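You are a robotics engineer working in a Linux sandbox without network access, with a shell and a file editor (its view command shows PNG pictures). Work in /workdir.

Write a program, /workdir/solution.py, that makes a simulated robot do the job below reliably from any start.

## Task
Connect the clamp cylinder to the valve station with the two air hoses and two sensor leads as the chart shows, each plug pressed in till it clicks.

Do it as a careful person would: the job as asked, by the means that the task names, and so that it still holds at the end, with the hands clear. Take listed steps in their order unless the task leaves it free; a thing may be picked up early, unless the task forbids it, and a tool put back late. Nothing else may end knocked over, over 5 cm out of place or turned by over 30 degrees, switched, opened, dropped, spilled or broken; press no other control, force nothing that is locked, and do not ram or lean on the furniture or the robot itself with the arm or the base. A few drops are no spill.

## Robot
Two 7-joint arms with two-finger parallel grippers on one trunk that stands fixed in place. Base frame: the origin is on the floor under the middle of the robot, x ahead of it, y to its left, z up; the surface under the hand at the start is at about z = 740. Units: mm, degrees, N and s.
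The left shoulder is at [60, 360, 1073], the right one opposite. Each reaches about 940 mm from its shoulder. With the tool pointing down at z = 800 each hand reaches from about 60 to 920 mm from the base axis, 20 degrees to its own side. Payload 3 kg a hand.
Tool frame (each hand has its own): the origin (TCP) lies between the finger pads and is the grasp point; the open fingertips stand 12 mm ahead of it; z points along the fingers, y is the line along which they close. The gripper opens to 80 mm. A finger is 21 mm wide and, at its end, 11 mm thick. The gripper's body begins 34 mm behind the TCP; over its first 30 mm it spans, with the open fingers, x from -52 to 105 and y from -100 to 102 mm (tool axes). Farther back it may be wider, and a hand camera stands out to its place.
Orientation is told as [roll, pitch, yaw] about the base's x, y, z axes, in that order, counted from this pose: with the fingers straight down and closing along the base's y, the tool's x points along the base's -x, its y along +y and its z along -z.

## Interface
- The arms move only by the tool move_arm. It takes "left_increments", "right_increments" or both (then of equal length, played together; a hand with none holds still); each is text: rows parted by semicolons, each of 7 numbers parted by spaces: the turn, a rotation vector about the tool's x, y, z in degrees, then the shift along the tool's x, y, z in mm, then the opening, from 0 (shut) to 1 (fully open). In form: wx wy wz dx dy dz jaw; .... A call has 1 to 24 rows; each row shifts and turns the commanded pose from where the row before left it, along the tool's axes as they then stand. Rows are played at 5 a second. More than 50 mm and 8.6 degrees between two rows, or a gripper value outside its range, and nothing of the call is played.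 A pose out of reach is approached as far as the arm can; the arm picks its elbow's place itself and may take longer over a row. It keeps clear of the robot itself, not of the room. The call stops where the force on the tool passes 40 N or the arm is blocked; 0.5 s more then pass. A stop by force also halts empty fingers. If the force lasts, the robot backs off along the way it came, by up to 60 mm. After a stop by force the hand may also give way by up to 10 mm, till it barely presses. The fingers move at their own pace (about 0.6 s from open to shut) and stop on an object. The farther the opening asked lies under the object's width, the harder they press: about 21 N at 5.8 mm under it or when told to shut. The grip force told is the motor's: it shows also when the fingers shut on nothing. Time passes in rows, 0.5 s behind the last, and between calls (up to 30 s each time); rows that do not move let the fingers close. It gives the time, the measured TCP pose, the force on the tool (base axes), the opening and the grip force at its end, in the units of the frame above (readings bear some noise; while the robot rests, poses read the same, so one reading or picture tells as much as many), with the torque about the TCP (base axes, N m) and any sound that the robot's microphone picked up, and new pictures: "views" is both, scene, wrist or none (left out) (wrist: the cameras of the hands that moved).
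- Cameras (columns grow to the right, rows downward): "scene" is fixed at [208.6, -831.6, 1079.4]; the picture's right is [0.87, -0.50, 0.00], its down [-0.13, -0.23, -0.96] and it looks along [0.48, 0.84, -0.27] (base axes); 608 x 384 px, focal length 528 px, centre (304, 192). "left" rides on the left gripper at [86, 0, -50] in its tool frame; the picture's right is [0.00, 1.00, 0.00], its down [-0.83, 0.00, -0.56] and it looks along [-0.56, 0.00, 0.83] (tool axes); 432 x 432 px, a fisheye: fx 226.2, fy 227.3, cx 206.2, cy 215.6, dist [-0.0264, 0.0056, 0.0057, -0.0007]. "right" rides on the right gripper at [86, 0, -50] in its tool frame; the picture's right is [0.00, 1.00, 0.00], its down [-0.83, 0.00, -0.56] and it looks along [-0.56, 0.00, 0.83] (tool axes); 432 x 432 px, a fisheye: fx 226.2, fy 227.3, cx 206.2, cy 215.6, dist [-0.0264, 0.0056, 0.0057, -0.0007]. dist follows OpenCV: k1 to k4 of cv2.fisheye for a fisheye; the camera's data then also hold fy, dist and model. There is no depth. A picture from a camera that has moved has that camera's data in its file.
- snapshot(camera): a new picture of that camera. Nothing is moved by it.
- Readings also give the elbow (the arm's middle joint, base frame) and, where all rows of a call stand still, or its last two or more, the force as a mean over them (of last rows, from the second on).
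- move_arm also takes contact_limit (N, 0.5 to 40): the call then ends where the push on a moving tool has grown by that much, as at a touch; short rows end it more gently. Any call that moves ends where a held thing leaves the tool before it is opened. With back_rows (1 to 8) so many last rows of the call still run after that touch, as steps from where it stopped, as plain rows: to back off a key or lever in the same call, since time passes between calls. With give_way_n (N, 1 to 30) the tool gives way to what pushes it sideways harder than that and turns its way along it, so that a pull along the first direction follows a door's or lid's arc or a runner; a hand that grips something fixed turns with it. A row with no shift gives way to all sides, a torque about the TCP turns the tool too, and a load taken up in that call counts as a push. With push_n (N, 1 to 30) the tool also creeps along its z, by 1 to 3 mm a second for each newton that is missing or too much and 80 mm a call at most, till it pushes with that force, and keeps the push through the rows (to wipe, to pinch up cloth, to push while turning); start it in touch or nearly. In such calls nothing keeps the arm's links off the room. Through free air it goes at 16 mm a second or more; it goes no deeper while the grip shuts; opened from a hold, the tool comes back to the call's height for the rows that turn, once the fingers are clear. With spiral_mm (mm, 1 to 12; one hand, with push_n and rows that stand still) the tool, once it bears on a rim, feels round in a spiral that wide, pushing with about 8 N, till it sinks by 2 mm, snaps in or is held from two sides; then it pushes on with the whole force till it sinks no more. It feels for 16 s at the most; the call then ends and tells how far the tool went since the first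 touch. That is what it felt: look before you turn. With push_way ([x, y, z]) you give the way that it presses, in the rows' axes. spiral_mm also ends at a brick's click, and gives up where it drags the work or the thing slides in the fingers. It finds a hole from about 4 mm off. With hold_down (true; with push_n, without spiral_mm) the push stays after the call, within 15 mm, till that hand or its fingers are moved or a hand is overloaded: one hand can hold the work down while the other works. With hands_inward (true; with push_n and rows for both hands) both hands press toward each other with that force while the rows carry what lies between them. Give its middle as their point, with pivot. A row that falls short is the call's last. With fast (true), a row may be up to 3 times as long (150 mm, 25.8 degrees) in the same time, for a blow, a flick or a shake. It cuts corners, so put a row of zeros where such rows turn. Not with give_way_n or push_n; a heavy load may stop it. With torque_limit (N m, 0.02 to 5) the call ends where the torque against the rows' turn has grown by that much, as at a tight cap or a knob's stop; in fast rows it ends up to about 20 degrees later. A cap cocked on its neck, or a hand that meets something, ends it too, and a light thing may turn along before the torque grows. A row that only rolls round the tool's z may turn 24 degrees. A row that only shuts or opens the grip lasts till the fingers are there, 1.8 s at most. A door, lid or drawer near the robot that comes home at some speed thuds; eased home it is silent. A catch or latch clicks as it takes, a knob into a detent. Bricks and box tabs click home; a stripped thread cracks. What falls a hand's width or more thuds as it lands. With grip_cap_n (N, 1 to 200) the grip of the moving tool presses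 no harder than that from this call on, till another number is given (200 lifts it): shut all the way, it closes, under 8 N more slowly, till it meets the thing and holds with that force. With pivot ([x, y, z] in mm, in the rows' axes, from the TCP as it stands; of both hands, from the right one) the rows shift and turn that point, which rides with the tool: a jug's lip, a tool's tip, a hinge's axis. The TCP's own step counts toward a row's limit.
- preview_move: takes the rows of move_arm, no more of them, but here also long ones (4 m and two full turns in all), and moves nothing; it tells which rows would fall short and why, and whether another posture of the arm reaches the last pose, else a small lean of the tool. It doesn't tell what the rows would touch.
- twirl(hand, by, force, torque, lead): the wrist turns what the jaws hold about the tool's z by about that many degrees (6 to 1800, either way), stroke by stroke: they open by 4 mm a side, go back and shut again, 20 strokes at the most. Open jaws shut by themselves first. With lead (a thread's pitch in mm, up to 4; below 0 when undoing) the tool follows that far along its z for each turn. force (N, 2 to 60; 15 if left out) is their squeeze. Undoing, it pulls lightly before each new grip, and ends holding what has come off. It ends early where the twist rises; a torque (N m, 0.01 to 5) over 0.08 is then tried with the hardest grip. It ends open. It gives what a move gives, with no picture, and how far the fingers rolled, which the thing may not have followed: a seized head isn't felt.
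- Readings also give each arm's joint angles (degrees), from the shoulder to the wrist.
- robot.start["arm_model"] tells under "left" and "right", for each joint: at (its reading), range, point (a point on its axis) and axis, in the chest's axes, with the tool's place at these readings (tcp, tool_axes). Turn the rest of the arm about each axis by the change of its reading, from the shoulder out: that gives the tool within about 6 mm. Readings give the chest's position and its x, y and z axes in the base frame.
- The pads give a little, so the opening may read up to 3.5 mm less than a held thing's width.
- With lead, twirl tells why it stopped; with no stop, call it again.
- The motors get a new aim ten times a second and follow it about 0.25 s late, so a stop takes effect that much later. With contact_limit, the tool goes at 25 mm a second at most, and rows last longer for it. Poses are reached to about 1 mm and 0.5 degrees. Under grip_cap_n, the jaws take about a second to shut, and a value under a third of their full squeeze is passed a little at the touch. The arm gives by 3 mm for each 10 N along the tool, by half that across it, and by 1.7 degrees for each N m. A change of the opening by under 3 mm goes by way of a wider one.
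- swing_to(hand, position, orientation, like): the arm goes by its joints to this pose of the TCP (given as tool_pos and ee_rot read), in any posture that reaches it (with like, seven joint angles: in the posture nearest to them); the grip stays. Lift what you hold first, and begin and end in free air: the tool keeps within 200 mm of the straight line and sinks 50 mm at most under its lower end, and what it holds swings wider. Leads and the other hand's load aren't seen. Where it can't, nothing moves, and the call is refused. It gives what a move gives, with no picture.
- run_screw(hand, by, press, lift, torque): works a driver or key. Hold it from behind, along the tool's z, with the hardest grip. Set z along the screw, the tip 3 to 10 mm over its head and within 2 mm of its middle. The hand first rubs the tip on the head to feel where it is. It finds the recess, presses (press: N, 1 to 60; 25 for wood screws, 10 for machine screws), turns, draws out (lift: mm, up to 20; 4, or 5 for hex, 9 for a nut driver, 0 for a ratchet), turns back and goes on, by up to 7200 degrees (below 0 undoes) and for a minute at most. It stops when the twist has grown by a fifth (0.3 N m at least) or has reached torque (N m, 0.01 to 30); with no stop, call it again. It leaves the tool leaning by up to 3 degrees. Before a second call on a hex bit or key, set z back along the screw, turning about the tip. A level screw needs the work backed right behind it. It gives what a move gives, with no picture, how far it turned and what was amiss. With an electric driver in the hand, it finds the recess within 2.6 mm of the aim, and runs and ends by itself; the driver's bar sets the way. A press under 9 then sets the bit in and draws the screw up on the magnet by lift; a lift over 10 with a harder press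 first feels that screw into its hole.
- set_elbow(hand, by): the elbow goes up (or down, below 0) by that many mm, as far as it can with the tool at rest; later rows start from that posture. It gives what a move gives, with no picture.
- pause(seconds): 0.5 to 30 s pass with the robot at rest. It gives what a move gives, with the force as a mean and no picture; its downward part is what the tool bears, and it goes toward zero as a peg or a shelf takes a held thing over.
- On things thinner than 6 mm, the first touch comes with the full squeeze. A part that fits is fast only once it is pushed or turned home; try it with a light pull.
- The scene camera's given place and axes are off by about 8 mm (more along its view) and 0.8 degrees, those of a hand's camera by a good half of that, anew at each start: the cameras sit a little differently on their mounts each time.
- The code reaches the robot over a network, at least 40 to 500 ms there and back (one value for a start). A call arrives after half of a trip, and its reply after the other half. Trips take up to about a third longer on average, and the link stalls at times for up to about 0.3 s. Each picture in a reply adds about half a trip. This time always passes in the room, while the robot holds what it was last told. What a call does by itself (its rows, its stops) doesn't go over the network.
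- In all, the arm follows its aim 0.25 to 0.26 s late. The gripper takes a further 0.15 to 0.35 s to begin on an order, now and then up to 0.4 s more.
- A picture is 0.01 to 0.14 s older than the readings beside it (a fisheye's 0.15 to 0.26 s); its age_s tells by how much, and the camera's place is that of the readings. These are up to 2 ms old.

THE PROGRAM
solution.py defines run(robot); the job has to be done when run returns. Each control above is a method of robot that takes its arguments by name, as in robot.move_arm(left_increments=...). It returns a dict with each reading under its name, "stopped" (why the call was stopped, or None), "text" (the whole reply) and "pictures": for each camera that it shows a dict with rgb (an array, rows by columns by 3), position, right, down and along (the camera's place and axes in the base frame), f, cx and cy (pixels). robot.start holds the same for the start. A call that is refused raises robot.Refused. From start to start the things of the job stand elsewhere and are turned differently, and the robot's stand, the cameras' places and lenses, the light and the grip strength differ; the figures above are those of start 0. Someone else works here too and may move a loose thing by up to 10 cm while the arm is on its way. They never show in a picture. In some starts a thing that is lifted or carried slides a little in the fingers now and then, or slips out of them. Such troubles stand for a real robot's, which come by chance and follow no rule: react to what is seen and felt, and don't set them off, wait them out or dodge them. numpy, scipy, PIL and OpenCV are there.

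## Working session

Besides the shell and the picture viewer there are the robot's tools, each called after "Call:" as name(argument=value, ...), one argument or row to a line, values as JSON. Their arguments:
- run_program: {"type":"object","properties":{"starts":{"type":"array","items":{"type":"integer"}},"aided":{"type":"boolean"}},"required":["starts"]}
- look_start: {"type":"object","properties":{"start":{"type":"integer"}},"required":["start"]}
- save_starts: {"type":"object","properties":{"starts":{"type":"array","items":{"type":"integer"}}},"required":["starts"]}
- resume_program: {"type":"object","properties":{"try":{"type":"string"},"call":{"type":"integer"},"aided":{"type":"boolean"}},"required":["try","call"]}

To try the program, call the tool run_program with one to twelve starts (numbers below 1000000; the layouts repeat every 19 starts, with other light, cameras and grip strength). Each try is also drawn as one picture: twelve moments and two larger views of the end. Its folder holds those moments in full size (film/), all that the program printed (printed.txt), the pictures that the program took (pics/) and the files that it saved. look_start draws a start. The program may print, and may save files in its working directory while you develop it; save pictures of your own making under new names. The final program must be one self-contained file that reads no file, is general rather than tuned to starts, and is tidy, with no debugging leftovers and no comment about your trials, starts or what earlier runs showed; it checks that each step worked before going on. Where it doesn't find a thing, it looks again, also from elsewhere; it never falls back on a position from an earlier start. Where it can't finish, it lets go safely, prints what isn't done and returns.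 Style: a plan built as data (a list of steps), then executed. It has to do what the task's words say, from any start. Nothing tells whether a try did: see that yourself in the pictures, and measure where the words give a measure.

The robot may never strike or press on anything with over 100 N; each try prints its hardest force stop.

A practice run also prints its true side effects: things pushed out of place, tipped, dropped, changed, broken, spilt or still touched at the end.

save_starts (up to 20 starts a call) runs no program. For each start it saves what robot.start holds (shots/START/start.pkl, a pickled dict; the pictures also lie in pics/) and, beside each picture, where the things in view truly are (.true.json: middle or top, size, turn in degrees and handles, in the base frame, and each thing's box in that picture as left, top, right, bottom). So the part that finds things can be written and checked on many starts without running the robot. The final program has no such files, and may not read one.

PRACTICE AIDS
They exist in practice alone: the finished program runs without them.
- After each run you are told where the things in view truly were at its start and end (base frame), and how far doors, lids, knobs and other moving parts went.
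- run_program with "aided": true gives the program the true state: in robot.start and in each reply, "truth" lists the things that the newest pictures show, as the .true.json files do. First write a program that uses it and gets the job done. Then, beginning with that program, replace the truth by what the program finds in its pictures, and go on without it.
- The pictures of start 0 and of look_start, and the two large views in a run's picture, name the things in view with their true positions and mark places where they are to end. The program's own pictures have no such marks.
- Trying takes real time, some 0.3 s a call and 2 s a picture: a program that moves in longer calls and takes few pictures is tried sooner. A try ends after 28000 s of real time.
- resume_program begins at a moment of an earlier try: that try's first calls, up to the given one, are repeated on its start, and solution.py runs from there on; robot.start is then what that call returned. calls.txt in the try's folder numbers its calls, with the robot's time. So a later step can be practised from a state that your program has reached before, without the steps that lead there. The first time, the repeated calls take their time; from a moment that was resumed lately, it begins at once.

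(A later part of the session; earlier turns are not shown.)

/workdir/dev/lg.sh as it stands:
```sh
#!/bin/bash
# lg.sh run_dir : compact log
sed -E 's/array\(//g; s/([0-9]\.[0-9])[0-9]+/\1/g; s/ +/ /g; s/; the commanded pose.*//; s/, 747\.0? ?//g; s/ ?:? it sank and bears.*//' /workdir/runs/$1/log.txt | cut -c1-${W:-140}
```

```bash
cd /workdir; W=200 dev/lg.sh 020_start60 | grep -v -E '^(ready|lies|stands|spy|close|contact|push|grasp)' | head -100; cat dev/x2.py; cat dev/tail.py
```

```text
===== find the valve station and the cylinder 0 0.0
===== measure the valve station's sockets 0 3.0
left [715.5, 99.5, 790.3] -0.3 [2.2, 6.0, 0.8]
===== measure the cylinder's sockets 0 27.6
right [714.5, -179.7, 790.2] -0.1 [-0.4, 3.2, 4.1]
===== read the chart 0 52.7
===== connect line 1 0 59.5
costs {'red': 5, 'blue': 15, 'yellow': 18, 'black': 8}
plugs red [([ 609., -214.]), -106, 0.9), ([672., 299.]), 86, 0.9)]
shift left True 0 0 2 [671.6, 298.9] 86 -> [631.6, 318.9] 91
plugs red [([633., 321.]), 88, 0.9), ([ 613., -198.]), -88, 0.8)]
shift right True 0 -5 5 [612.9, -198.1] -88 -> [552.9, -188.1] -99
plugs red [([ 552., -190.]), -102, 0.9), ([635., 321.]), 90, 0.9)]
===== connect line 2 0 282.4
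costs {'blue': 5, 'yellow': 18, 'black': 8}
plugs blue [([580., 282.]), 98, 1.0), ([ 662., -333.]), -86, 0.9)]
shift right True 0 0 0 [661.6, -332.8] -86 -> [551.6, -332.8] -99
plugs blue [([582., 279.]), 98, 1.0), ([ 551., -336.]), -98, 0.9)]
shift left True 0 0 0 [581.6, 278.9] 98 -> [581.6, 328.9] 93
plugs blue [([583., 333.]), 90, 1.0), ([ 560., -288.]), -96, 0.9)]
HEARD thud 438.2
TROUBLE 438.2 the plug has slipped from the left hand
===== connect line 2 1 464.7
costs {'blue': 5, 'yellow': 18, 'black': 8}
plugs blue [([ 592., -322.]), -116, 0.9), ([606., 206.]), 144, 0.9)]
shift left True 0 0 0 [606.0, 205.5] 144 -> [446.0, 185.5] 126
HEARD thud 521.2
plugs blue [([447., 231.]), 170, 1.0), ([ 654., -182.]), -128, 0.9)]
shift right True 0 -5 5 [654.3, -182.5] -128 -> [554.3, -212.5] -96
plugs blue [([ 566., -206.]), -134, 1.0), ([505., 213.]), 164, 1.0)]
shift right True 0 0 0 [566.3, -206.5] -134 -> [526.3, -216.5] -107
plugs blue [([ 529., -216.]), -137, 1.0), ([532., 196.]), 160, 1.0)]
shift left True 40 0 100 [531.6, 196.2] 160 -> [461.6, 196.2] 119
HEARD thud 641.3
plugs blue [([ 614., -166.]), -138, 1.0), ([460., 238.]), 162, 1.0)]
shift right True 0 -5 5 [613.9, -166.5] -138 -> [523.9, -196.5] -102
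plugs blue [([ 496., -166.]), -156, 1.0), ([526., 210.]), 160, 1.0)]
shift left True 40 0 100 [525.6, 209.5] 160 -> [475.6, 209.5] 113
HEARD thud 725.2
plugs blue [([492., 245.]), 160, 1.0), ([ 545., -135.]), -156, 1.0)]
shift right True 0 0 92 [545.3, -134.8] -156 -> [505.3, -144.8] -108
TROUBLE 746.6 the right hand did not get hold
===== connect line 2 2 758.2
costs {'blue': 6, 'yellow': 18, 'black': 13}
plugs blue [([492., 243.]), 158, 0.9), ([ 548., -134.]), -154, 0.8)]
shift right True 40 0 100 [547.6, -133.8] -154 -> [497.6, -133.8] -109
HEARD thud 803.6
plugs blue [([ 520., -155.]), -154, 0.9), ([525., 205.]), 158, 0.8)]
shift left True 40 0 100 [524.9, 205.2] 158 -> [474.9, 205.2] 117
HEARD thud 843.7
plugs blue [([490., 226.]), 162, 0.9), ([ 569., -130.]), -152, 0.8)]
shift right True 40 0 100 [568.9, -130.1] -152 -> [498.9, -140.1] -109
HEARD thud 884.6
plugs blue [([ 512., -152.]), -157, 0.9), ([525., 204.]), 156, 0.9)]
shift left True 40 0 100 [525.0, 203.5] 156 -> [475.0, 203.5] 116
HEARD thud 924.6
plugs blue [([488., 229.]), 158, 0.9), ([ 571., -137.]), -142, 0.8)]
shift right True 40 0 100 [570.9, -137.1] -142 -> [500.9, -147.1] -108
HEARD thud 959.4
plugs blue [([ 512., -157.]), -148, 1.0), ([519., 220.]), 154, 0.9)]
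shift left True 50 0 110 [519.3, 219.9] 154 -> [479.3, 209.9] 115
HEARD thud 1000.9
plugs blue [([483., 241.]), 154, 1.0), ([ 558., -146.]), -148, 0.9)]
shift right True 0 0 0 [557.9, -146.1] -148 -> [507.9, -156.1] -106
HEARD thud 1038.4
TROUBLE 1057.5 the blue plugs cannot be laid ready
===== connect line 2 3 1068.6
costs {'blue': 6, 'yellow': 18, 'black': 9}
plugs blue [([ 536., -181.]), -142, 0.9), ([520., 227.]), 150, 0.9)]
shift right True 0 0 0 [535.6, -181.5] -142 -> [495.6, -171.5] -113
HEARD thud 1113.8
plugs blue [([ 516., -170.]), -148, 1.0), ([528., 213.]), 156, 0.9)]
shift left True 50 0 110 [528.0, 212.5] 156 -> [478.0, 212.5] 116
HEARD thud 1155.7
plugs blue [([483., 248.]), 154, 1.0), ([ 562., -149.]), -146, 0.9)]
shift right True 0 0 0 [562.0, -148.8] -146 -> [502.0, -158.8] -107
HEARD thud 1191.8
plugs blue [([ 523., -174.]), -148, 0.9), ([527., 220.]), 150, 0.9)]
shift left True 50 0 110 [526.6, 219.9] 150 -> [476.6, 219.9] 117
HEARD thud 1230.2
plugs blue [([483., 244.]), 156, 0.9), ([ 564., -153.]), -143, 0.9)]
shift right True 0 0 0 [563.9, -153.5] -143 -> [503.9, -153.5] -107
HEARD thud 1271.6
plugs blue [([ 528., -167.]), -150, 1.0), ([524., 224.]), 154, 0.9)]
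shift right True 0 0 0 [527.6, -167.1] -150 -> [487.6, -157.1] -115
plugs blue [([ 504., -162.]), -148, 1.0), ([527., 220.]), 152, 0.9)]
shift left True 50 0 110 [526.9, 220.2] 152 -> [476.9, 220.2] 114
HEARD thud 1352.4
TROUBLE 1369.2 the blue plugs cannot be laid ready
===== connect line 2 4 1380.3
costs {'blue': 5, 'yellow': 28, 'black': 18}
plugs blue [([ 565., -147.]), -148, 1.0), ([476., 245.]), 166, 1.0)]
shift right True 0 0 0 [564.6, -146.8] -148 -> [484.6, -156.8] -109
HEARD thud 1429.5
plugs blue [([ 506., -166.]), -150, 1.0), ([528., 217.]), 158, 1.0)]
shift left True 50 0 110 [527.6, 216.9] 158 -> [477.6, 216.9] 114
HEARD thud 1473.7
plugs blue [([ 566., -150.]), -150, 1.0), ([478., 253.]), 156, 1.0)]
shift right True 0 0 0 [566.3, -150.1] -150 -> [486.3, -160.1] -109
HEARD thud 1512.9


_spy = spy
_cnt = {'left': 0, 'right': 0}
def spy(job, hand, tag):
    _spy(job, hand, tag)
    if tag != 'front': return
    _cnt[hand] += 1
    seed = int(abs(job.arms.robot.start['left_tool_pos'][0]) * 10 + abs(job.arms.robot.start['right_tool_pos'][1]) * 10 + job.arms.robot.start['pictures']['scene']['position'][0] * 10)
    rng = np.random.default_rng(seed)
    who = 'right' if rng.random() < 0.45 else 'left'; k = int(rng.integers(1, 5)); dx = float(rng.choice([15, 20, 25]))
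    if hand == who and _cnt[hand] == k:
        job.arms.feel(hand, job.arms.pose(hand).moved(dx * AHEAD + 0.1 * UP), 4.0, 8.0)
        log('FORCED DROP', who, k, dx)
        job.arms.jaw(hand, 20.0); job.arms.jaw(hand, 0.0)


def log(*a):
    with open('log.txt', 'a') as f:
        print(*[np.round(x, 1).tolist() if isinstance(x, (np.ndarray, float)) else x for x in a], file=f)
_n = [0]
def dump(top, name, plugs=()):
    raw = (np.clip(top.ratio[:, :, ::-1] * 150, 0, 255) * (0.4 + 0.6 * top.seen[..., None])).astype(np.uint8).copy()
    for p in plugs:
        a = heading(p.yaw); b = heading(p.yaw + 90)
        q = np.array([p.centre + u * a + v * b for u, v in ((15.5, 9), (27, 0), (15.5, -9), (-15.5, -9), (-15.5, 9))])
        cv2.polylines(raw, [np.round(top.grid.cell(q)[:, ::-1] * 16).astype(np.int32)], True, (255, 0, 255), 1, cv2.LINE_AA, 4)
    _n[0] += 1
    cv2.imwrite('top_%02d_%s.png' % (_n[0], name), raw[::-1, ::-1])
def spy(job, hand, tag):
    job.arms.look(hand)
    r = job.arms.robot.snapshot(camera=hand) if 'truth' in job.arms.robot.start else {}
    pose = job.arms.pose(hand); g = job.grips[hand]
    T = r.get('truth') or []
    T = T['things'] if isinstance(T, dict) else T
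    T = sorted((t for t in T if 'plug' in t['name']), key=lambda t: distance(t['centre'], pose.at))
    if T: log('spy', hand, tag, 'true', pose.axes.T @ (np.array(T[0]['centre']) - pose.at), 'tilt', T[0].get('tilt'), 'model', g.offset, 'w', job.arms.width(hand))
```

```bash
cd /workdir; W=200 dev/lg.sh 020_start60 | grep -v -E '^(ready|lies|stands|spy|close|contact|push|grasp)' | tail -n +101; ls runs/020_start60 | head -80; W=200 dev/lg.sh 020_start60 | sed -n '/connect line 2 1/,/connect line 2 2/p' | grep -E '^(lies|plugs)'
```

```text
plugs blue [([ 513., -180.]), -144, 1.0), ([527., 217.]), 158, 1.0)]
shift left True 50 0 110 [526.9, 216.9] 158 -> [476.9, 216.9] 115
HEARD thud 1557.0
plugs blue [([ 567., -153.]), -148, 1.0), ([475., 244.]), 162, 1.0)]
shift right True 0 0 0 [566.6, -153.1] -148 -> [486.6, -163.1] -108
HEARD thud 1598.1
SWING FAILED right 0 Pose(at=[ 493.6, -170.1, 934.2]), yaw=61.0, lean=-0.9, roll=0.4)
plugs blue [([ 511., -176.]), -148, 1.0), ([528., 212.]), 158, 1.0)]
shift left True 50 0 110 [527.9, 212.2] 158 -> [477.9, 212.2] 115
HEARD thud 1642.7
plugs blue [([473., 231.]), 162, 1.0), ([ 586., -143.]), -146, 1.0)]
shift right True 50 -4 114 [586.3, -143.5] -146 -> [486.3, -163.5] -108
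HEARD thud 1688.0
TROUBLE 1706.8 the blue plugs cannot be laid ready
===== connect line 2 5 1717.6
costs {'blue': 17, 'yellow': 18, 'black': 19}
plugs blue [([542., 201.]), 158, 1.0), ([ 501., -178.]), -150, 1.0)]
shift left True 40 0 100 [541.6, 200.5] 158 -> [481.6, 200.5] 113
HEARD thud 1763.3
plugs blue [([ 580., -149.]), -144, 1.0), ([481., 222.]), 166, 1.0)]
shift right True 0 0 0 [579.9, -148.8] -144 -> [489.9, -148.8] -109
HEARD thud 1798.9
plugs blue [([ 523., -198.]), -136, 1.0), ([527., 213.]), 156, 1.0)]
shift left True 50 0 110 [527.0, 212.5] 156 -> [477.0, 212.5] 116
HEARD thud 1843.2
plugs blue [([479., 243.]), 160, 1.0), ([ 575., -162.]), -138, 1.0)]
shift right True 0 0 0 [574.6, -161.8] -138 -> [484.6, -171.8] -109
plugs blue [([ 482., -176.]), -130, 1.0), ([479., 247.]), 164, 1.0)]
shift left True 0 0 0 [479.3, 246.5] 164 -> [439.3, 236.5] 116
plugs blue [([433., 243.]), 146, 1.0), ([ 481., -176.]), -146, 1.0)]
shift right True 0 0 0 [480.9, -176.5] -146 -> [490.9, -136.5] -101
plugs blue [([ 488., -143.]), -130, 1.0), ([417., 257.]), 160, 1.0)]
===== connect line 3 0 2080.8
costs {'yellow': 18, 'black': 8}
plugs black [([ 615., -154.]), -74, 0.8), ([530., 254.]), 102, 0.8)]
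shift right True 0 -5 45 [615.3, -154.1] -74 -> [565.3, -164.1] -86
plugs black [([ 564., -167.]), -84, 0.8), ([530., 251.]), 96, 0.8)]
shift left True 0 0 111 [530.3, 250.6] 96 -> [490.3, 240.6] 103
plugs black [([ 565., -167.]), -84, 0.8), ([489., 243.]), 106, 0.7)]
FORCED DROP left 3 20.0
TROUBLE 2238.0 the plug has slipped from the left hand
===== connect line 3 1 2263.8
costs {'yellow': 8, 'black': 12}
plugs yellow [([ 421., -187.]), -102, 1.0), ([534., 315.]), 94, 0.9)]
SHORT left Pose(at=[585.4, 124.6, 909.6]), yaw=0.9, lean=9.6, roll=-0.7) Pose(at=[584.5, 125. , 920. ]), yaw=1.1, lean=10.0, roll=-0.7) [81.5, 26.8, -56.2, 126.7, 33.7, 33.2, 3.1]
===== connect line 4 0 2395.6
costs {'black': 12}
plugs black [([ 544., -187.]), -112, 0.9)]
plugs black [([ 544., -188.]), -112, 0.8), ([668., -67.]), -166, 0.6)]
shift right False 0 0 0 [543.9, -187.8] -112 -> [613.9, -447.8] -84
plugs black [([540., -43.]), 110, 0.9), ([ 614., -451.]), -82, 0.7)]
shift right True 0 0 0 [540.3, -42.8] 110 -> [470.3, -22.8] 117
plugs black [([470., -21.]), 116, 0.9), ([ 611., -416.]), -70, 0.7)]
===== check the sockets 0 2653.2
===== connect line 1 0 2664.9
===== connect line 2 0 2664.9
===== connect line 3 0 2664.9
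===== connect line 4 0 2664.9
===== check the sockets 0 2664.9
===== take the hands away 0 2677.2
calls.txt
film
film.png
log.txt
pics
printed.txt
solution.py
top_01_sort.png
top_02_red.png
top_03_red.png
top_04_red.png
top_05_sort.png
top_06_blue.png
top_07_blue.png
top_08_blue.png
top_09_sort.png
top_10_blue.png
top_11_blue.png
top_12_blue.png
top_13_blue.png
top_14_blue.png
top_15_blue.png
top_16_blue.png
top_17_sort.png
top_18_blue.png
top_19_blue.png
top_20_blue.png
top_21_blue.png
top_22_blue.png
top_23_blue.png
top_24_blue.png
top_25_sort.png
top_26_blue.png
top_27_blue.png
top_28_blue.png
top_29_blue.png
top_30_blue.png
top_31_blue.png
top_32_blue.png
top_33_sort.png
top_34_blue.png
top_35_blue.png
top_36_blue.png
top_37_blue.png
top_38_blue.png
top_39_blue.png
top_40_blue.png
top_41_sort.png
top_42_blue.png
top_43_blue.png
top_44_blue.png
top_45_blue.png
top_46_blue.png
top_47_blue.png
top_48_blue.png
top_49_sort.png
top_50_black.png
top_51_black.png
top_52_black.png
top_53_sort.png
top_54_yellow.png
top_55_sort.png
top_56_black.png
top_57_black.png
top_58_black.png
top_59_black.png
plugs blue [([ 592., -322.]), -116, 0.9), ([606., 206.]), 144, 0.9)]
lies left 0.0 False
lies right 0.0 False
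plugs blue [([447., 231.]), 170, 1.0), ([ 654., -182.]), -128, 0.9)]
lies left 2.1 True
lies right 0.0 False
plugs blue [([ 566., -206.]), -134, 1.0), ([505., 213.]), 164, 1.0)]
lies left 131.8 False
lies right 0.0 False
plugs blue [([ 529., -216.]), -137, 1.0), ([532., 196.]), 160, 1.0)]
lies left 31.8 False
lies right 0.0 False
plugs blue [([ 614., -166.]), -138, 1.0), ([460., 238.]), 162, 1.0)]
lies left 0.0 False
lies right 0.0 False
plugs blue [([ 496., -166.]), -156, 1.0), ([526., 210.]), 160, 1.0)]
lies left 156.2 False
lies right 0.0 False
plugs blue [([492., 245.]), 160, 1.0), ([ 545., -135.]), -156, 1.0)]
lies left 0.0 False
lies right 81.1 False
```

View /workdir/runs/020_start60/top_27_blue.png

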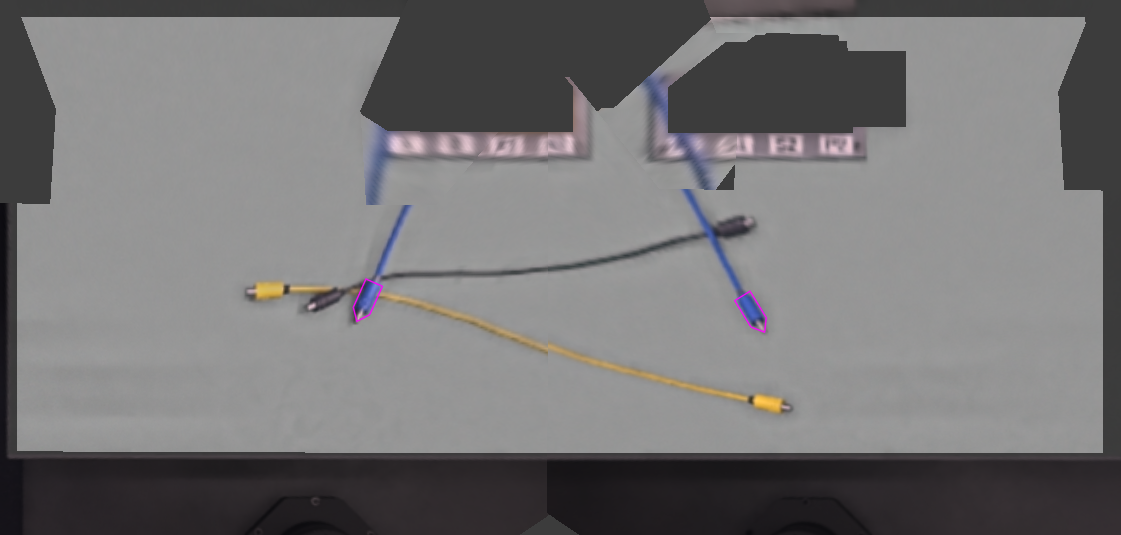

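View /workdir/runs/020_start60/top_10_blue.png

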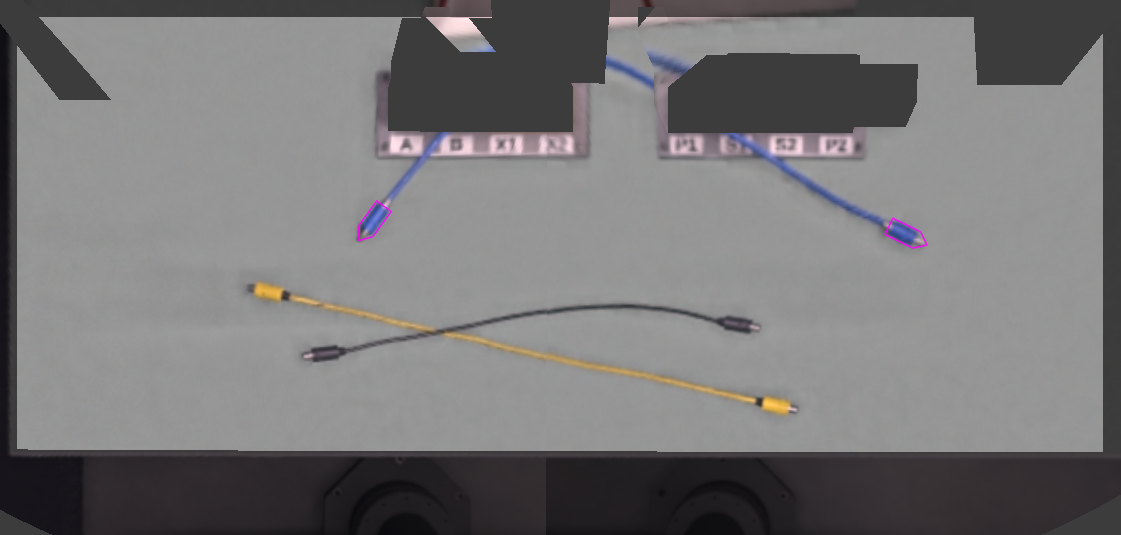

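```bash
cd /workdir; head -3 runs/020_start60/calls.txt | cut -c1-300; for s in 60 59; do echo "## $s"; grep -i -E 'stop' runs/020_start$s/calls.txt | grep -v -E 'changed by as much|sank' | cut -c1-260 | head -12; done; cat runs/020_start60/printed.txt | tail -20 | cut -c1-250
```

```text
1 1.7 s move_arm
2 3.0 s pause
3 3.4 s snapshot
## 60
## 59
connect line 2: the plug has slipped from the left hand
connect line 2: the right hand did not get hold
connect line 2: the blue plugs cannot be laid ready
connect line 2: the blue plugs cannot be laid ready
connect line 2: the blue plugs cannot be laid ready
connect line 3: the plug has slipped from the left hand
All eight plugs have clicked in.
```

```bash
cd /workdir; cat src/e_table.py
```

```text
# ---------------------------------------------------------------- lines on the table

RADIUS = 7.0
# Each colour divided by the mat's colour, channel by channel.
TINTS = {"red": (1.3, 0.27, 0.31), "blue": (0.27, 0.48, 1.17), "yellow": (1.46, 1.0, 0.28)}
VIVID = {"red": (0.22, 0.65), "blue": (0.15, 0.45), "yellow": (0.17, 0.5)}
COLOURS = (*TINTS, "black")


def blur(image, sigma):
    """Gaussian blur, done on a coarser raster where it is wide."""
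    k = max(1, int(sigma / 3))
    if k == 1:
        return cv2.GaussianBlur(image, (0, 0), sigma)
    small = cv2.resize(image, (image.shape[1] // k, image.shape[0] // k), interpolation=cv2.INTER_AREA)
    return cv2.resize(cv2.GaussianBlur(small, (0, 0), sigma / k), image.shape[1::-1])


def disc(radius):
    return cv2.getStructuringElement(cv2.MORPH_ELLIPSE, (2 * int(radius) + 1,) * 2)


def ramp(x, low, high):
    return np.clip((x - low) / (high - low), 0.0, 1.0)


def largest_hull(mask):
    """The convex hull of the largest patch of a mask."""
    count, labels, stats, _ = cv2.connectedComponentsWithStats(mask)
    hull = np.zeros(mask.shape, np.uint8)
    if count > 1:
        largest = labels == 1 + stats[1:, cv2.CC_STAT_AREA].argmax()
        cv2.fillConvexPoly(hull, cv2.convexHull(cv2.findNonZero(largest.astype(np.uint8))), 1)
    return hull > 0


def greenness(rgb):
    return 2 * rgb[..., 1] / (rgb[..., 0] + rgb[..., 2])


def mat_colour(rgb, seen):
    """The colour of the pale green mat, the greenest of the pale things in view."""
    pale = rgb[seen & (rgb.min(-1) > np.maximum(25, 0.6 * rgb.max(-1)))]
    if len(pale) < 100:
        raise Trouble("the table is not in view")
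    green = greenness(pale)
    return np.median(pale[abs(green - np.percentile(green, 80)) < 0.04], axis=0)


def colour_layers(ratio):
    """How much each spot looks like each line's colour, from 0 to 1."""
    light = ratio.mean(-1)
    chroma = (ratio - light[..., None]) / (light[..., None] + 0.15)
    strength = np.linalg.norm(chroma, axis=-1) + 1e-6
    ways = {name: unit(np.array(tint) - np.mean(tint)).astype(np.float32) for name, tint in TINTS.items()}
    match = {name: chroma @ way / strength for name, way in ways.items()}
    best = np.max(list(match.values()), axis=0)
    layers = {name: ramp(strength, *VIVID[name]) * ramp(m, 0.75, 0.9) * ramp(m - best, -0.04, 0.0)
              for name, m in match.items()}
    layers["black"] = ramp(ratio.max(-1), 0.78, 0.45) * ramp(strength, 0.42, 0.27)
    return layers


@dataclass(eq=False)
class Plug:
    """A plug that lies on the table, its pin toward `yaw`."""

    colour: str
    centre: np.ndarray
    yaw: float
    score: float = 0.0


def against_mat(view, grid, seen, plate):
    """The picture on the grid, divided by the colour of the mat nearby, and where that mat is bare."""
    rgb = view.sample(grid.points()).astype(np.float32) + 2
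    mat = mat_colour(rgb, seen)
    ratio = rgb / mat
    light = ratio.mean(-1)
    bare = seen & ~plate & (np.linalg.norm(ratio / light[..., None] - 1, axis=-1) < 0.085) & (light > 0.33)
    bare &= greenness(blur(ratio, 2.0 / grid.step)) > 0.96
    for _ in range(2):
        weight = bare.astype(np.float32)
        total, count = 1e-5 * mat, 1e-5
        for share, width in ((1.0, 9.0), (0.03, 40.0)):
            total = total + share * blur(rgb * weight[..., None], width / grid.step)
            count = count + share * blur(weight, width / grid.step)[..., None]
        ratio = rgb / (total / count)
        bare &= abs(ratio.mean(-1) - 1) < 0.2
    return ratio, bare


class Top:
    """Pictures laid out on the table: where each colour, and anything but bare mat, is seen."""

    def __init__(self, views, grid, bench):
        self.grid = grid
        points = grid.points()
        plate = bench.on_plate(points, 1.0)
        nearest = np.full(grid.shape, np.inf)
        ratio, bare = np.ones((*grid.shape, 3), np.float32), np.zeros(grid.shape, bool)
        for view in views:
            seen = view.shows(points)
            for device in bench.devices.values():
                seen &= ~view.blocked(points, device.centre, device.axes(), device.boxes(2.5, bench.seated))
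            far = np.linalg.norm(points - view.centre, axis=-1)
            better = seen & (far < nearest)
            own_ratio, own_bare = against_mat(view, grid, seen, plate)
            ratio[better], bare[better], nearest[better] = own_ratio[better], own_bare[better], far[better]
        self.table = self.outline(bare)
        self.seen = self.table & np.isfinite(nearest)
        layers = colour_layers(ratio)
        gloss = disc(2.5 / grid.step)
        layers["black"] = cv2.morphologyEx(layers["black"], cv2.MORPH_CLOSE, gloss) * (1 - sum(layers[c] for c in TINTS))
        self.layers = {name: (np.maximum(layer, 0) * self.seen).astype(np.float32) for name, layer in layers.items()}
        light = ratio.mean(-1)
        foreign = (np.linalg.norm(ratio / light[..., None] - 1, axis=-1) > 0.2) | ((light > 1.15) & (greenness(ratio) < 0.95))
        self.clutter = (((sum(self.layers.values()) > 0.45) | (foreign & ~plate)) & self.seen).astype(np.float32)
        self.ratio = ratio  #dev

    def outline(self, bare):
        """The table top: the hull of the largest stretch of mat, lines across it bridged."""
        def square(size):
            return np.ones((int(size / self.grid.step),) * 2, np.uint8)

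        solid = cv2.morphologyEx(bare.astype(np.uint8), cv2.MORPH_OPEN, square(6))
        return largest_hull(cv2.morphologyEx(solid, cv2.MORPH_CLOSE, square(36), borderValue=0))

    def read(self, image, points):
        cells = self.grid.cell(points).astype(np.float32)
        flat = cells.reshape(-1, cells.shape[-2], 2) if cells.ndim > 1 else cells.reshape(1, 1, 2)
        values = cv2.remap(image.astype(np.float32, copy=False), flat[..., 1], flat[..., 0], cv2.INTER_LINEAR)
        return values.reshape(cells.shape[:-1])

    def plug_score(self, colour, centres, yaws):
        """How well plugs at these places, pins toward `yaws`, fit the picture."""
        a = np.radians(yaws)
        along = np.stack([np.cos(a), np.sin(a), 0 * a], -1)[:, None]
        across = np.stack([-np.sin(a), np.cos(a), 0 * a], -1)[:, None]

        def mean(us, vs):
            u, v = (k.reshape(1, -1, 1) for k in np.meshgrid(us, vs))
            return self.read(self.layers[colour], centres[:, None] + u * along + v * across).mean(1)

        body = mean(np.linspace(-12.5, 12.5, 11), np.linspace(-6, 6, 7))
        flanks = mean(np.linspace(-12, 12, 7), (-10, -8, 8, 10))
        front = mean((14.5, 16.5, 19, 23, 27), np.linspace(-6, 6, 5))
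        shoulders = mean((-14.5, -16.5, -19), (-6.5, -5.5, 5.5, 6.5))
        line = np.max([mean(np.linspace(-22, -34, 5), (v - 1, v, v + 1)) for v in (-3, 0, 3)], axis=0)
        return body - 0.5 * flanks - 0.6 * front - 0.3 * shoulders + 0.25 * np.minimum(line, 0.6)

    def plugs(self, colour, least=0.55):
        """The plugs of one colour that lie in view, best first."""
        step = self.grid.step
        blobs = cv2.GaussianBlur(self.layers[colour], (0, 0), 4.5 / step) * (blur(self.layers[colour], 16 / step) < 0.45)
        size = 2 * int(6 / step) + 1
        peaks = np.argwhere((blobs == cv2.dilate(blobs, np.ones((size, size), np.uint8))) & (blobs > 0.42))
        found = []
        for cell in sorted(peaks, key=lambda c: -blobs[tuple(c)])[:25]:
            centre, yaw = self.grid.point(cell), 0.0
            for shift, swing, turns in ((3.0, 10.0, 18), (1.0, 4.0, 3), (0.35, 1.5, 3)):
                moves = np.mgrid[-3:4, -3:4, -turns:turns + 1].reshape(3, -1).T
                centres = centre + np.pad(moves[:, :2] * shift, ((0, 0), (0, 1)))
                scores = self.plug_score(colour, centres, yaw + moves[:, 2] * swing)
                k = scores.argmax()
                centre, yaw = centres[k], wrap(yaw + moves[k, 2] * swing)
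                if scores[k] < least - 0.2:
                    break
            if scores[k] >= least:
                found.append(Plug(colour, centre, yaw, float(scores[k])))
        return distinct(found)

    def follow(self, plug):
        """Points along the plug's line, every 5 mm from its boot on, carried across short gaps."""
        point, yaw = plug.centre - heading(plug.yaw) * 20, plug.yaw + 180
        swings, path, lost = np.arange(-24.0, 25.0, 3.0), [point], 0
        while len(path) < 130 and lost < 16:
            ways = np.array([heading(yaw + s) for s in swings])[:, None]
            ahead = point + ways * np.array([5.0, 10.0, 15.0, 20.0])[:, None]
            values = np.mean([self.read(self.layers[plug.colour], ahead + v * np.cross(UP, ways)) for v in (-1.2, 0, 1.2)], axis=0)
            k = (values.mean(1) - 0.0003 * swings ** 2).argmax()
            point, yaw = ahead[k, 0], yaw + 0.7 * swings[k]
            lost = 0 if values[k, 0] > 0.3 else lost + 1
            path.append(point)
        return np.array(path[:len(path) - lost])

    def line_offset(self, colour, point, yaw):
        """How far to the side of a point a line really runs."""
        v = np.arange(-14.0, 14.1, 0.5)
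        strip = point + v[:, None, None] * heading(yaw + 90) + np.arange(-6.0, 6.1)[:, None] * heading(yaw)
        profile = np.convolve(self.read(self.layers[colour], strip).mean(1), np.hanning(13) / 6, "same")
        if profile.max() < 0.4:
            raise Trouble(f"the {colour} line is no longer where it was")
        return v[profile.argmax()] * heading(yaw + 90)

    def trace(self, plugs):
        """The path of a line between its plugs; a stretch that neither end can be followed through is bridged."""
        paths = [self.follow(plug) for plug in plugs]
        if len(plugs) == 2:
            for path, goal in zip(paths, plugs[::-1]):
                arrived = np.linalg.norm(path - goal.centre, axis=1) < 26
                if arrived.any():
                    return path[:arrived.argmax()]
            if (gap := distance(paths[0][-1], paths[1][-1])) < 200:
                return np.concatenate([paths[0], np.linspace(paths[0][-1], paths[1][-1], int(gap / 5))[1:-1], paths[1][::-1]])
        return max(paths, key=len, default=())

    def hidden(self, colour, path, other):
        """For how many millimetres a line does not show where it meets an `other` path."""
        if min(len(path), len(other)) < 10:
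            return 0.0
        path = np.concatenate([np.linspace(a, b, 5, endpoint=False) for a, b in zip(path[1:], path[2:])])
        across = np.array([np.cross(UP, unit(way)) for way in np.gradient(path, axis=0)])
        breadth = self.read(self.layers[colour], path[:, None] + across[:, None] * np.arange(-6.0, 6.1, 0.5)[:, None]).mean(1)
        meets = np.linalg.norm(path[:, None] - other, axis=-1).min(1) < 5
        return float(ramp(breadth[meets] / (np.median(breadth) + 0.01), 0.6, 0.3).sum())

    def area(self, image, point, yaw, inner, outer, length):
        """Square millimetres of `image` on two strips, right and left of a point on a line."""
        v = np.arange(inner, outer + 0.1, 1.0)
        u, v = (k[..., None] for k in np.meshgrid(np.arange(-length, length + 0.1, 1.0), np.concatenate([v, -v])))
        return float(self.read(image, point + u * heading(yaw) + v * heading(yaw + 90)).sum())

    def crowding(self, colour, point, yaw, radius, opening):
        """Square millimetres of other things that the fingers would land on or pinch, taking hold there."""
        crowding = self.area(self.clutter, point, yaw, radius + 3.5, opening / 2 + 12, 10)
        return crowding + sum(self.area(self.layers[c], point, yaw, 0.5, radius + 3, 10) for c in TINTS if c != colour)

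    def clutter_without(self, plug):
        """Where there would be no room, with this plug and its line taken away."""
        clutter = self.clutter.copy()
        for points, width in ((self.follow(plug), 12), (plug.centre + np.outer((-15, 20), heading(plug.yaw)), 20)):
            cells = self.grid.cell(points)[:, ::-1].round().astype(np.int32)
            cv2.polylines(clutter, [cells], False, 0.0, round(width / self.grid.step))
        return np.maximum(clutter, ~self.seen)


def standing_share(view, device, name, colour):
    """How much of a plug of this colour shows upright over a socket, from 0 to 1."""
    floor = Grid(at_height(device.centre - 130 * AHEAD, TABLE), (70, 200), 3.0).points()
    mat = mat_colour(view.sample(floor) + np.float32(2), view.shows(floor))
    up, across = (k[..., None] for k in np.mgrid[11:24:1.0, -5:5.1:1.0])
    rgb = view.sample(device.socket(name) + up * UP + across * heading(device.yaw + 90)) + np.float32(2)
    log('stands', name, 100 * float(colour_layers(rgb / mat)[colour].mean()))  #dev
    return float(colour_layers(rgb / mat)[colour].mean())


def distinct(plugs):
    kept = []
    for plug in sorted(plugs, key=lambda p: -p.score):
        if all(distance(plug.centre, other.centre) > 22 for other in kept):
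            kept.append(plug)
    return kept
```

```bash
cd /workdir; W=170 dev/lg.sh 020_start59 | grep -v -E '^(ready|lies|stands|spy|close|contact|push|grasp|costs)' | tail -n +7 | head -120
```

```text
===== connect line 1 0 57.4
plugs blue [([424., 258.]), 92, 1.0), ([ 596., -321.]), -58, 0.9)]
shift right True 70 -4 135 [595.9, -320.6] -58 -> [525.9, -340.6] -75
plugs blue [([ 526., -341.]), -72, 0.9), ([427., 268.]), 90, 0.9)]
===== connect line 2 0 238.8
plugs red [([ 481., -315.]), -108, 0.9), ([581., 195.]), 90, 0.8)]
shift left True 0 5 5 [580.5, 194.8] 90 -> [450.5, 204.8] 105
plugs red [([ 490., -309.]), -96, 0.9), ([452., 207.]), 104, 0.8)]
SHORT left Pose(at=[547.5, 204.4, 893.6]), yaw=-1.5, lean=15.5, roll=1.7) Pose(at=[535.0, 224.3 , 920. ]), yaw=-1.3, lean=10.0, roll=1.6) [18.5, 26.0, 5.3, 108.7, 162.2, 
===== connect line 3 0 425.6
plugs black [([ 469., -175.]), -90, 0.9), ([492., 243.]), 88, 0.7)]
FORCED DROP left 3 15.0
TROUBLE 510.0 the plug has slipped from the left hand
===== connect line 3 1 535.1
plugs black [([ 458., -182.]), -102, 0.9)]
plugs black [([ 457., -183.]), -106, 0.8)]
plugs black [([ 458., -183.]), -106, 0.9)]
plugs black [([ 457., -183.]), -104, 0.8)]
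plugs black [([ 457., -183.]), -106, 0.9)]
TROUBLE 610.8 a black plug is not to be seen
===== connect line 3 2 621.2
plugs black [([ 457., -183.]), -106, 0.9)]
plugs black [([ 458., -184.]), -106, 0.9)]
plugs black [([ 457., -182.]), -104, 0.8)]
plugs black [([ 457., -183.]), -107, 0.8)]
plugs black [([ 457., -183.]), -106, 0.9)]
shift right True 160 0 235 [718.1, 14.0] 69 -> [458.1, 164.0] 110
TROUBLE 688.5 the right hand did not get hold
===== connect line 3 3 701.1
plugs black [([ 439., -185.]), -144, 0.8)]
plugs black [([ 440., -186.]), -148, 0.8)]
plugs black [([ 440., -183.]), -152, 0.6)]
plugs black [([ 440., -185.]), -146, 0.8)]
plugs black [([ 439., -185.]), -144, 0.9), ([673., -82.]), 6, 0.5)]
shift right True 140 0 200 [672.8, -81.9] 6 -> [452.8, 158.1] 105
plugs black [([564., 100.]), -72, 0.6)]
plugs black [([563., 106.]), 90, 0.7)]
plugs black [([564., 105.]), 86, 0.6)]
plugs black [([563., 107.]), 90, 0.7)]
plugs black [([563., 100.]), -72, 0.6)]
TROUBLE 861.8 a black plug is not to be seen
===== connect line 3 4 872.4
plugs yellow [([508., 175.]), 96, 1.0), ([ 618., -327.]), -60, 0.9)]
shift right True 110 -4 214 [618.2, -326.5] -60 -> [518.2, -336.5] -85
plugs yellow [([501., 172.]), 112, 1.0), ([ 524., -339.]), -86, 0.9)]
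===== connect line 4 0 1034.7
plugs black [([552., 29.]), 94, 0.7)]
plugs black [([552., 21.]), -100, 0.6)]
plugs black [([552., 29.]), 96, 0.7), ([531., -70.]), -159, 0.6)]
shift left True 0 5 5 [552.2, 28.8] 96 -> [402.2, 248.8] 132
plugs black [([429., 227.]), 160, 0.7)]
plugs black [([430., 227.]), 166, 0.6)]
plugs black [([428., 227.]), 160, 0.8)]
plugs black [([424., 237.]), 161, 0.6)]
plugs black [([429., 227.]), 160, 0.7)]
TROUBLE 1169.2 a black plug is not to be seen
===== connect line 4 1 1179.3
plugs black [([428., 228.]), 160, 0.7)]
plugs black [([429., 228.]), 162, 0.6)]
plugs black [([428., 227.]), 162, 0.8)]
plugs black [([424., 237.]), 162, 0.6)]
plugs black [([429., 227.]), 162, 0.7)]
TROUBLE 1237.0 a black plug is not to be seen
===== connect line 4 2 1247.5
plugs black [([429., 228.]), 162, 0.6)]
plugs black [([428., 226.]), 163, 0.8)]
plugs black [([424., 236.]), 166, 0.6)]
plugs black [([429., 227.]), 160, 0.7)]
plugs black [([430., 228.]), 162, 0.6)]
shift left True 90 4 169 [630.9, 29.8] -44 -> [520.9, -100.2] -86
TROUBLE 1327.9 stopped in row 13 (left hand): the force on the tool changed by as much as was asked
SHORT left Pose(at=[525. , -1.5, 882.9]), yaw=-81.1, lean=-0.3, roll=0.6) Pose(at=[516.7, -8.1, 890. ]), yaw=-82.4, lean=0.0, roll=0.5) [12.9, 24.0, 25.6, 118.8, -16.8, 4
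LAY DOWN FAILED None
===== connect line 4 3 1357.9
plugs black [([579., 550.]), 96, 0.7), ([423., 388.]), -138, 0.7)]
standing left red [-0.1, 0.1, 2.0] 13.2
standing left blue [0.3, -0.7, 2.4] 12.9
standing left yellow [-0.6, -0.3, 2.6] 12.9
standing right red [0.7, 0.2, 3.2] 13.3
standing right blue [-1.6, 0.4, 0.7] 13.0
standing right yellow [-0.1, 0.3, 1.8] 12.7
TROUBLE 1601.3 there is no way to shift the black plug
===== connect line 4 4 1610.5
plugs black [([513., 182.]), -164, 0.8), ([596., 150.]), -138, 0.6)]
TROUBLE 1644.8 there is no way to shift the black plug
===== connect line 4 5 1655.1
plugs black [([513., 182.]), -164, 0.8), ([598., 151.]), -150, 0.6)]
TROUBLE 1690.2 there is no way to shift the black plug
===== check the sockets 0 1700.5
===== connect line 1 0 1718.2
plugs black [([515., 182.]), -170, 0.8), ([599., 153.]), -146, 0.6)]
TROUBLE 1752.4 there is no way to shift the black plug
===== connect line 1 1 1762.7
plugs black [([514., 181.]), -170, 0.7), ([598., 151.]), -144, 0.6)]
TROUBLE 1790.7 there is no way to shift the black plug
===== connect line 1 2 1800.9
plugs black [([511., 186.]), 172, 0.6), ([593., 156.]), -148, 0.5)]
shift left True 0 -5 711 [592.9, 156.5] -148 -> [372.9, -133.5] -133
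TROUBLE 1821.4 the left hand did not get hold
===== connect line 1 3 1833.9
plugs black [([482., 185.]), 152, 0.5), ([608., 164.]), 22, 0.5)]
TROUBLE 1862.0 there is no way to shift the black plug
===== connect line 1 4 1872.3
plugs black [([487., 177.]), 172, 0.8), ([599., 152.]), -146, 0.6)]
TROUBLE 1901.6 there is no way to shift the black plug
===== connect line 1 5 1911.8
plugs black [([487., 177.]), 172, 0.8), ([605., 156.]), 24, 0.6)]
TROUBLE 1940.8 there is no way to shift the black plug
===== connect line 2 0 1951.0
plugs black [([488., 177.]), 166, 0.8), ([606., 157.]), 20, 0.6)]
TROUBLE 1979.1 there is no way to shift the black plug
===== connect line 2 1 1989.3
plugs black [([488., 177.]), 167, 0.8), ([605., 157.]), 20, 0.6)]
TROUBLE 2017.2 there is no way to shift the black plug
===== connect line 2 2 2027.6
plugs black [([484., 185.]), 153, 0.6), ([595., 157.]), -148, 0.5)]
shift right True 0 -5 391 [595.2, 156.8] -148 -> [395.2, -143.2] -125
TROUBLE 2047.3 the black plug is no longer where it was
SWING FAILED left 0 Pose(at=[ 499.8, 577.2, 1031.1]), yaw=0.1, lean=-6.3, roll=0.2)
===== connect line 2 3 2060.6
```

```bash
cd /workdir; W=170 dev/lg.sh 020_start59 | grep -v -E '^(ready|lies|stands|spy|close|contact|push|grasp|costs)' | tail -n +127; ls runs/020_start59 | grep top_ | tr '\n' ' ' | cut -c1-1800
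```

```text
plugs black [([483., 186.]), 154, 0.6), ([596., 158.]), -150, 0.5)]
shift left True 0 13 516 [595.9, 158.1] -150 -> [385.9, -141.9] -126
plugs black [([ 388., -129.]), -122, 0.7), ([478., 122.]), 66, 0.6)]
shift left True 40 0 106 [478.2, 122.4] 66 -> [508.2, 192.4] 67
plugs black [([508., 192.]), 68, 0.6), ([ 395., -100.]), -122, 0.7)]
shift left True 0 0 74 [507.9, 192.5] 68 -> [497.9, 232.5] 74
plugs black [([492., 247.]), 82, 0.5), ([404., -92.]), -117, 0.6)]
shift left True 40 0 100 [492.2, 246.8] 82 -> [452.2, 256.8] 88
plugs black [([456., 246.]), 76, 0.6), ([416., -85.]), -150, 0.6)]
shift right True 40 0 100 [416.2, -84.9] -150 -> [456.2, -94.9] -110
plugs black [([434., 236.]), 114, 0.8), ([470., -89.]), -122, 0.6)]
TROUBLE 2299.9 the black plug is no longer where it was
===== connect line 2 4 2323.0
plugs black [([433., 239.]), 122, 0.8), ([462., -1.]), 175, 0.7)]
shift right True 0 0 0 [462.2, -0.6] 175 -> [372.2, -100.6] -120
plugs black [([434., 242.]), 90, 0.8), ([374., -85.]), -132, 0.8)]
TROUBLE 2402.1 the black plug is no longer where it was
===== connect line 2 5 2425.5
plugs black [([439., 243.]), 105, 0.8), ([391., 23.]), 152, 0.6)]
shift right True 40 0 116 [390.5, 22.8] 152 -> [440.5, -117.2] -110
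plugs black [([431., 238.]), 102, 0.8), ([ 459., -105.]), -36, 0.8)]
TROUBLE 2527.8 stopped in row 17 (right hand): the held thing left the tool
===== connect line 3 0 2551.8
plugs black [([430., 237.]), 104, 0.8), ([499., -72.]), -14, 0.8)]
TROUBLE 2708.1 the black plug does not click into S1
===== connect line 3 1 2731.8
plugs black [([ 488., -169.]), -93, 0.8)]
TROUBLE 2766.4 stopped in row 5 (right hand): the held thing left the tool
===== connect line 3 2 2777.8
plugs black [([ 501., -152.]), -88, 0.8)]
TROUBLE 2868.1 the black plug does not click into S1
===== connect line 3 3 2893.0
plugs black [([ 482., -168.]), -106, 0.8)]
SHORT right Pose(at=[ 659.6, -155.6, 817.8]), yaw=-0.6, lean=45.5, roll=0.2) Pose(at=[ 660.4 , -155.8 , 830.0]), yaw=-0.8, lean=46.1, roll=0.4) [83.7, 66.6, -56.9, 111.8,
TROUBLE 2965.5 the right hand fell short of its goal
===== connect line 3 4 2989.6
plugs black [([ 480., -168.]), -120, 0.9)]
===== connect line 4 0 3064.8
===== check the sockets 0 3064.8
===== take the hands away 0 3075.6
top_01_sort.png top_02_blue.png top_03_blue.png top_04_sort.png top_05_red.png top_06_red.png top_07_sort.png top_08_black.png top_09_sort.png top_100_black.png top_101_sort.png top_102_black.png top_10_black.png top_11_black.png top_12_black.png top_13_black.png top_14_black.png top_15_sort.png top_16_black.png top_17_black.png top_18_black.png top_19_black.png top_20_black.png top_21_sort.png top_22_black.png top_23_black.png top_24_black.png top_25_black.png top_26_black.png top_27_black.png top_28_black.png top_29_black.png top_30_black.png top_31_black.png top_32_sort.png top_33_yellow.png top_34_yellow.png top_35_sort.png top_36_black.png top_37_black.png top_38_black.png top_39_black.png top_40_black.png top_41_black.png top_42_black.png top_43_black.png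 top_44_sort.png top_45_black.png top_46_black.png top_47_black.png top_48_black.png top_49_black.png top_50_sort.png top_51_black.png top_52_black.png top_53_black.png top_54_black.png top_55_black.png top_56_sort.png top_57_black.png top_58_sort.png top_59_black.png top_60_sort.png top_61_black.png top_62_sort.png top_63_black.png top_64_sort.png top_65_black.png top_66_sort.png top_67_black.png top_68_sort.png top_69_black.png top_70_sort.png top_71_black.png top_72_sort.png top_73_black.png top_74_sort.png top_75_black.png top_76_sort.png top_77_black.png top_78_sort.png top_79_black.png top_80_sort.png top_81_black.png top_82_black.png top_83_black.png top_84_black.png top_85_black.png top_86_black.png top_87_sort.png top_88_black.png top_89_black.png top_90_sort.png top_91_black.png top_92_black.png top_93_sort.png top_94_black.png top_95_sort.png top_96_black.png top_97_sort.png top_98_black.png top_99_sort.png 
```

```bash
cd /workdir; W=190 dev/lg.sh 020_start59 | awk '/connect line 2 5 2425/{f=1} f' | grep -v -E '^(ready|lies|stands|costs)' | head -90
```

```text
===== connect line 2 5 2425.5
plugs black [([439., 243.]), 105, 0.8), ([391., 23.]), 152, 0.6)]
shift right True 40 0 116 [390.5, 22.8] 152 -> [440.5, -117.2] -110
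grasp right 0.0 3.4
plugs black [([431., 238.]), 102, 0.8), ([ 459., -105.]), -36, 0.8)]
close left ([430.3, 238.4]), 104, 0.8)
grasp left -0.1 13.6
spy left picked true [-2.2, 0.4, 10.2] tilt 89 model [-1.8, -0.0, 10.6] w 13.6
close right ([457.5, -85.2]), -26, 0.8)
grasp right -0.3 13.5
spy right picked true [-2.3, 0.4, 5.7] tilt 105 model [-2.8, -0.0, 9.5] w 13.5
TROUBLE 2527.8 stopped in row 17 (right hand): the held thing left the tool
===== connect line 3 0 2551.8
plugs black [([430., 237.]), 104, 0.8), ([499., -72.]), -14, 0.8)]
close left ([429.0, 237.5]), 107, 0.8)
grasp left -0.1 13.4
spy left picked true [-2.1, -0.1, 9.0] tilt 92 model [-2.5, 0.0, 10.1] w 13.4
close right ([500.6, -73.2]), -12, 0.9)
grasp right 0.0 13.3
spy right picked true [-1.7, -0.2, 6.7] tilt 104 model [-2.7, -0.0, 10.0] w 13.3
spy left front true [-2.8, 0.2, 10.1] tilt 3 model [-2.5, 0.0, 10.1] w 13.3
contact left [0.8, -0.5, 5.4]
push 14 [3.0, -0.8, 1.9] 0 [-0.4, -0.7, -0.6] 13.3
push 20 [2.6, -0.8, -1.4] 1 [-5.8, 5.7, 20.5] 13.3 
spy right front true [-1.4, -0.4, 7.5] tilt 17 model [-2.7, -0.0, 10.0] w 13.1
contact right [-0.3, 0.9, 6.8]
push 14 [-6.5, 4.7, -1.1] 0 [-1.4, 0.9, 1.0] 13.1 )
spy right front true [-1.2, -0.1, 8.3] tilt 15 model [-2.7, -0.0, 10.0] w 13.1
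contact right [-0.1, -0.3, 6.6]
push 14 [-6.8, -2.6, -0.7] 0 [0.2, -0.8, 1.2] 13.1 )
TROUBLE 2708.1 the black plug does not click into S1
===== connect line 3 1 2731.8
plugs black [([ 488., -169.]), -93, 0.8)]
close right ([ 489.5, -169.7]), -92, 0.9)
grasp right -0.3 13.0
spy right picked true [-1.3, -0.5, 5.5] tilt 105 model [-2.1, -0.0, 10.3] w 13.0
TROUBLE 2766.4 stopped in row 5 (right hand): the held thing left the tool
===== connect line 3 2 2777.8
plugs black [([ 501., -152.]), -88, 0.8)]
close right ([ 502.0, -153.3]), -84, 1.0)
grasp right 0.0 13.2
spy right picked true [-1.7, 0.1, 6.9] tilt 103 model [-2.1, 0.0, 10.7] w 13.2
spy right front true [-1.6, -0.3, 6.3] tilt 14 model [-2.1, 0.0, 10.7] w 13.2
contact right [-0.9, 0.4, 5.1]
push 14 [-7.3, 0.6, -2.8] 0 [0.3, -0.3, 0.9] 13.2 )
spy right front true [-1.9, 0.2, 6.3] tilt 14 model [-2.1, 0.0, 10.7] w 13.2
contact right [-0.5, 0.6, 5.1]
push 14 [-7.0, -0.8, -2.7] 0 [-0.9, -0.2, 1.5] 13.2 )
TROUBLE 2868.1 the black plug does not click into S1
===== connect line 3 3 2893.0
plugs black [([ 482., -168.]), -106, 0.8)]
close right ([ 482.8, -168.5]), -102, 0.9)
grasp right -0.1 12.7
spy right picked true [-0.9, 0.5, 7.4] tilt 104 model [-1.9, 0.0, 10.7] w 12.7
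spy right front true [-0.3, 0.7, 7.6] tilt 15 model [-1.9, 0.0, 10.7] w 12.7
contact right [0.7, 0.6, 6.5]
push 14 [2.8, 0.5, 5.8] 0 [-0.5, -0.2, 1.3] 12.8 )
push 20 [3.8, 0.0, 5.0] 0 [2.7, 0.4, 21.4] 12.8 
push 28 [4.3, 0.0, 4.5] 0 [5.8, 2.7, 26.4] 12.8 
SHORT right Pose(at=[ 659.6, -155.6, 817.8]), yaw=-0.6, lean=45.5, roll=0.2) Pose(at=[ 660.4 , -155.8 , 830.0]), yaw=-0.8, lean=46.1, roll=0.4) [83.7, 66.6, -56.9, 111.8, 132.1, 13.8, -66.0]
TROUBLE 2965.5 the right hand fell short of its goal
===== connect line 3 4 2989.6
plugs black [([ 480., -168.]), -120, 0.9)]
close right ([ 479.6, -168.5]), -116, 0.9)
grasp right -0.1 12.9
spy right picked true [-2.0, -0.0, 7.9] tilt 98 model [-2.0, 0.0, 10.7] w 12.9
spy right front true [-2.0, -0.0, 7.6] tilt 8 model [-2.0, 0.0, 10.7] w 12.9
contact right [1.0, -0.8, 5.5]
push 14 [4.1, 0.4, 0.3] 0 [-0.1, -0.2, -0.3] 12.9 )
push 20 [3.6, 0.6, -3.0] 1 [-3.0, 1.1, 21.1] 12.9 
===== connect line 4 0 3064.8
===== check the sockets 0 3064.8
===== take the hands away 0 3075.6
```

```bash
cd /workdir; python3 - <<'E'
import cv2, numpy as np
ims=[cv2.imread(f'runs/020_start59/top_{n}_black.png') for n in (16,29,51,94)]
ims=[cv2.resize(i,None,fx=0.7,fy=0.7,interpolation=cv2.INTER_AREA) for i in ims]
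cv2.imwrite('tmp/m59.png',np.vstack([np.hstack(ims[:2]),np.hstack(ims[2:])]))
E
```

```text
(no output)
```

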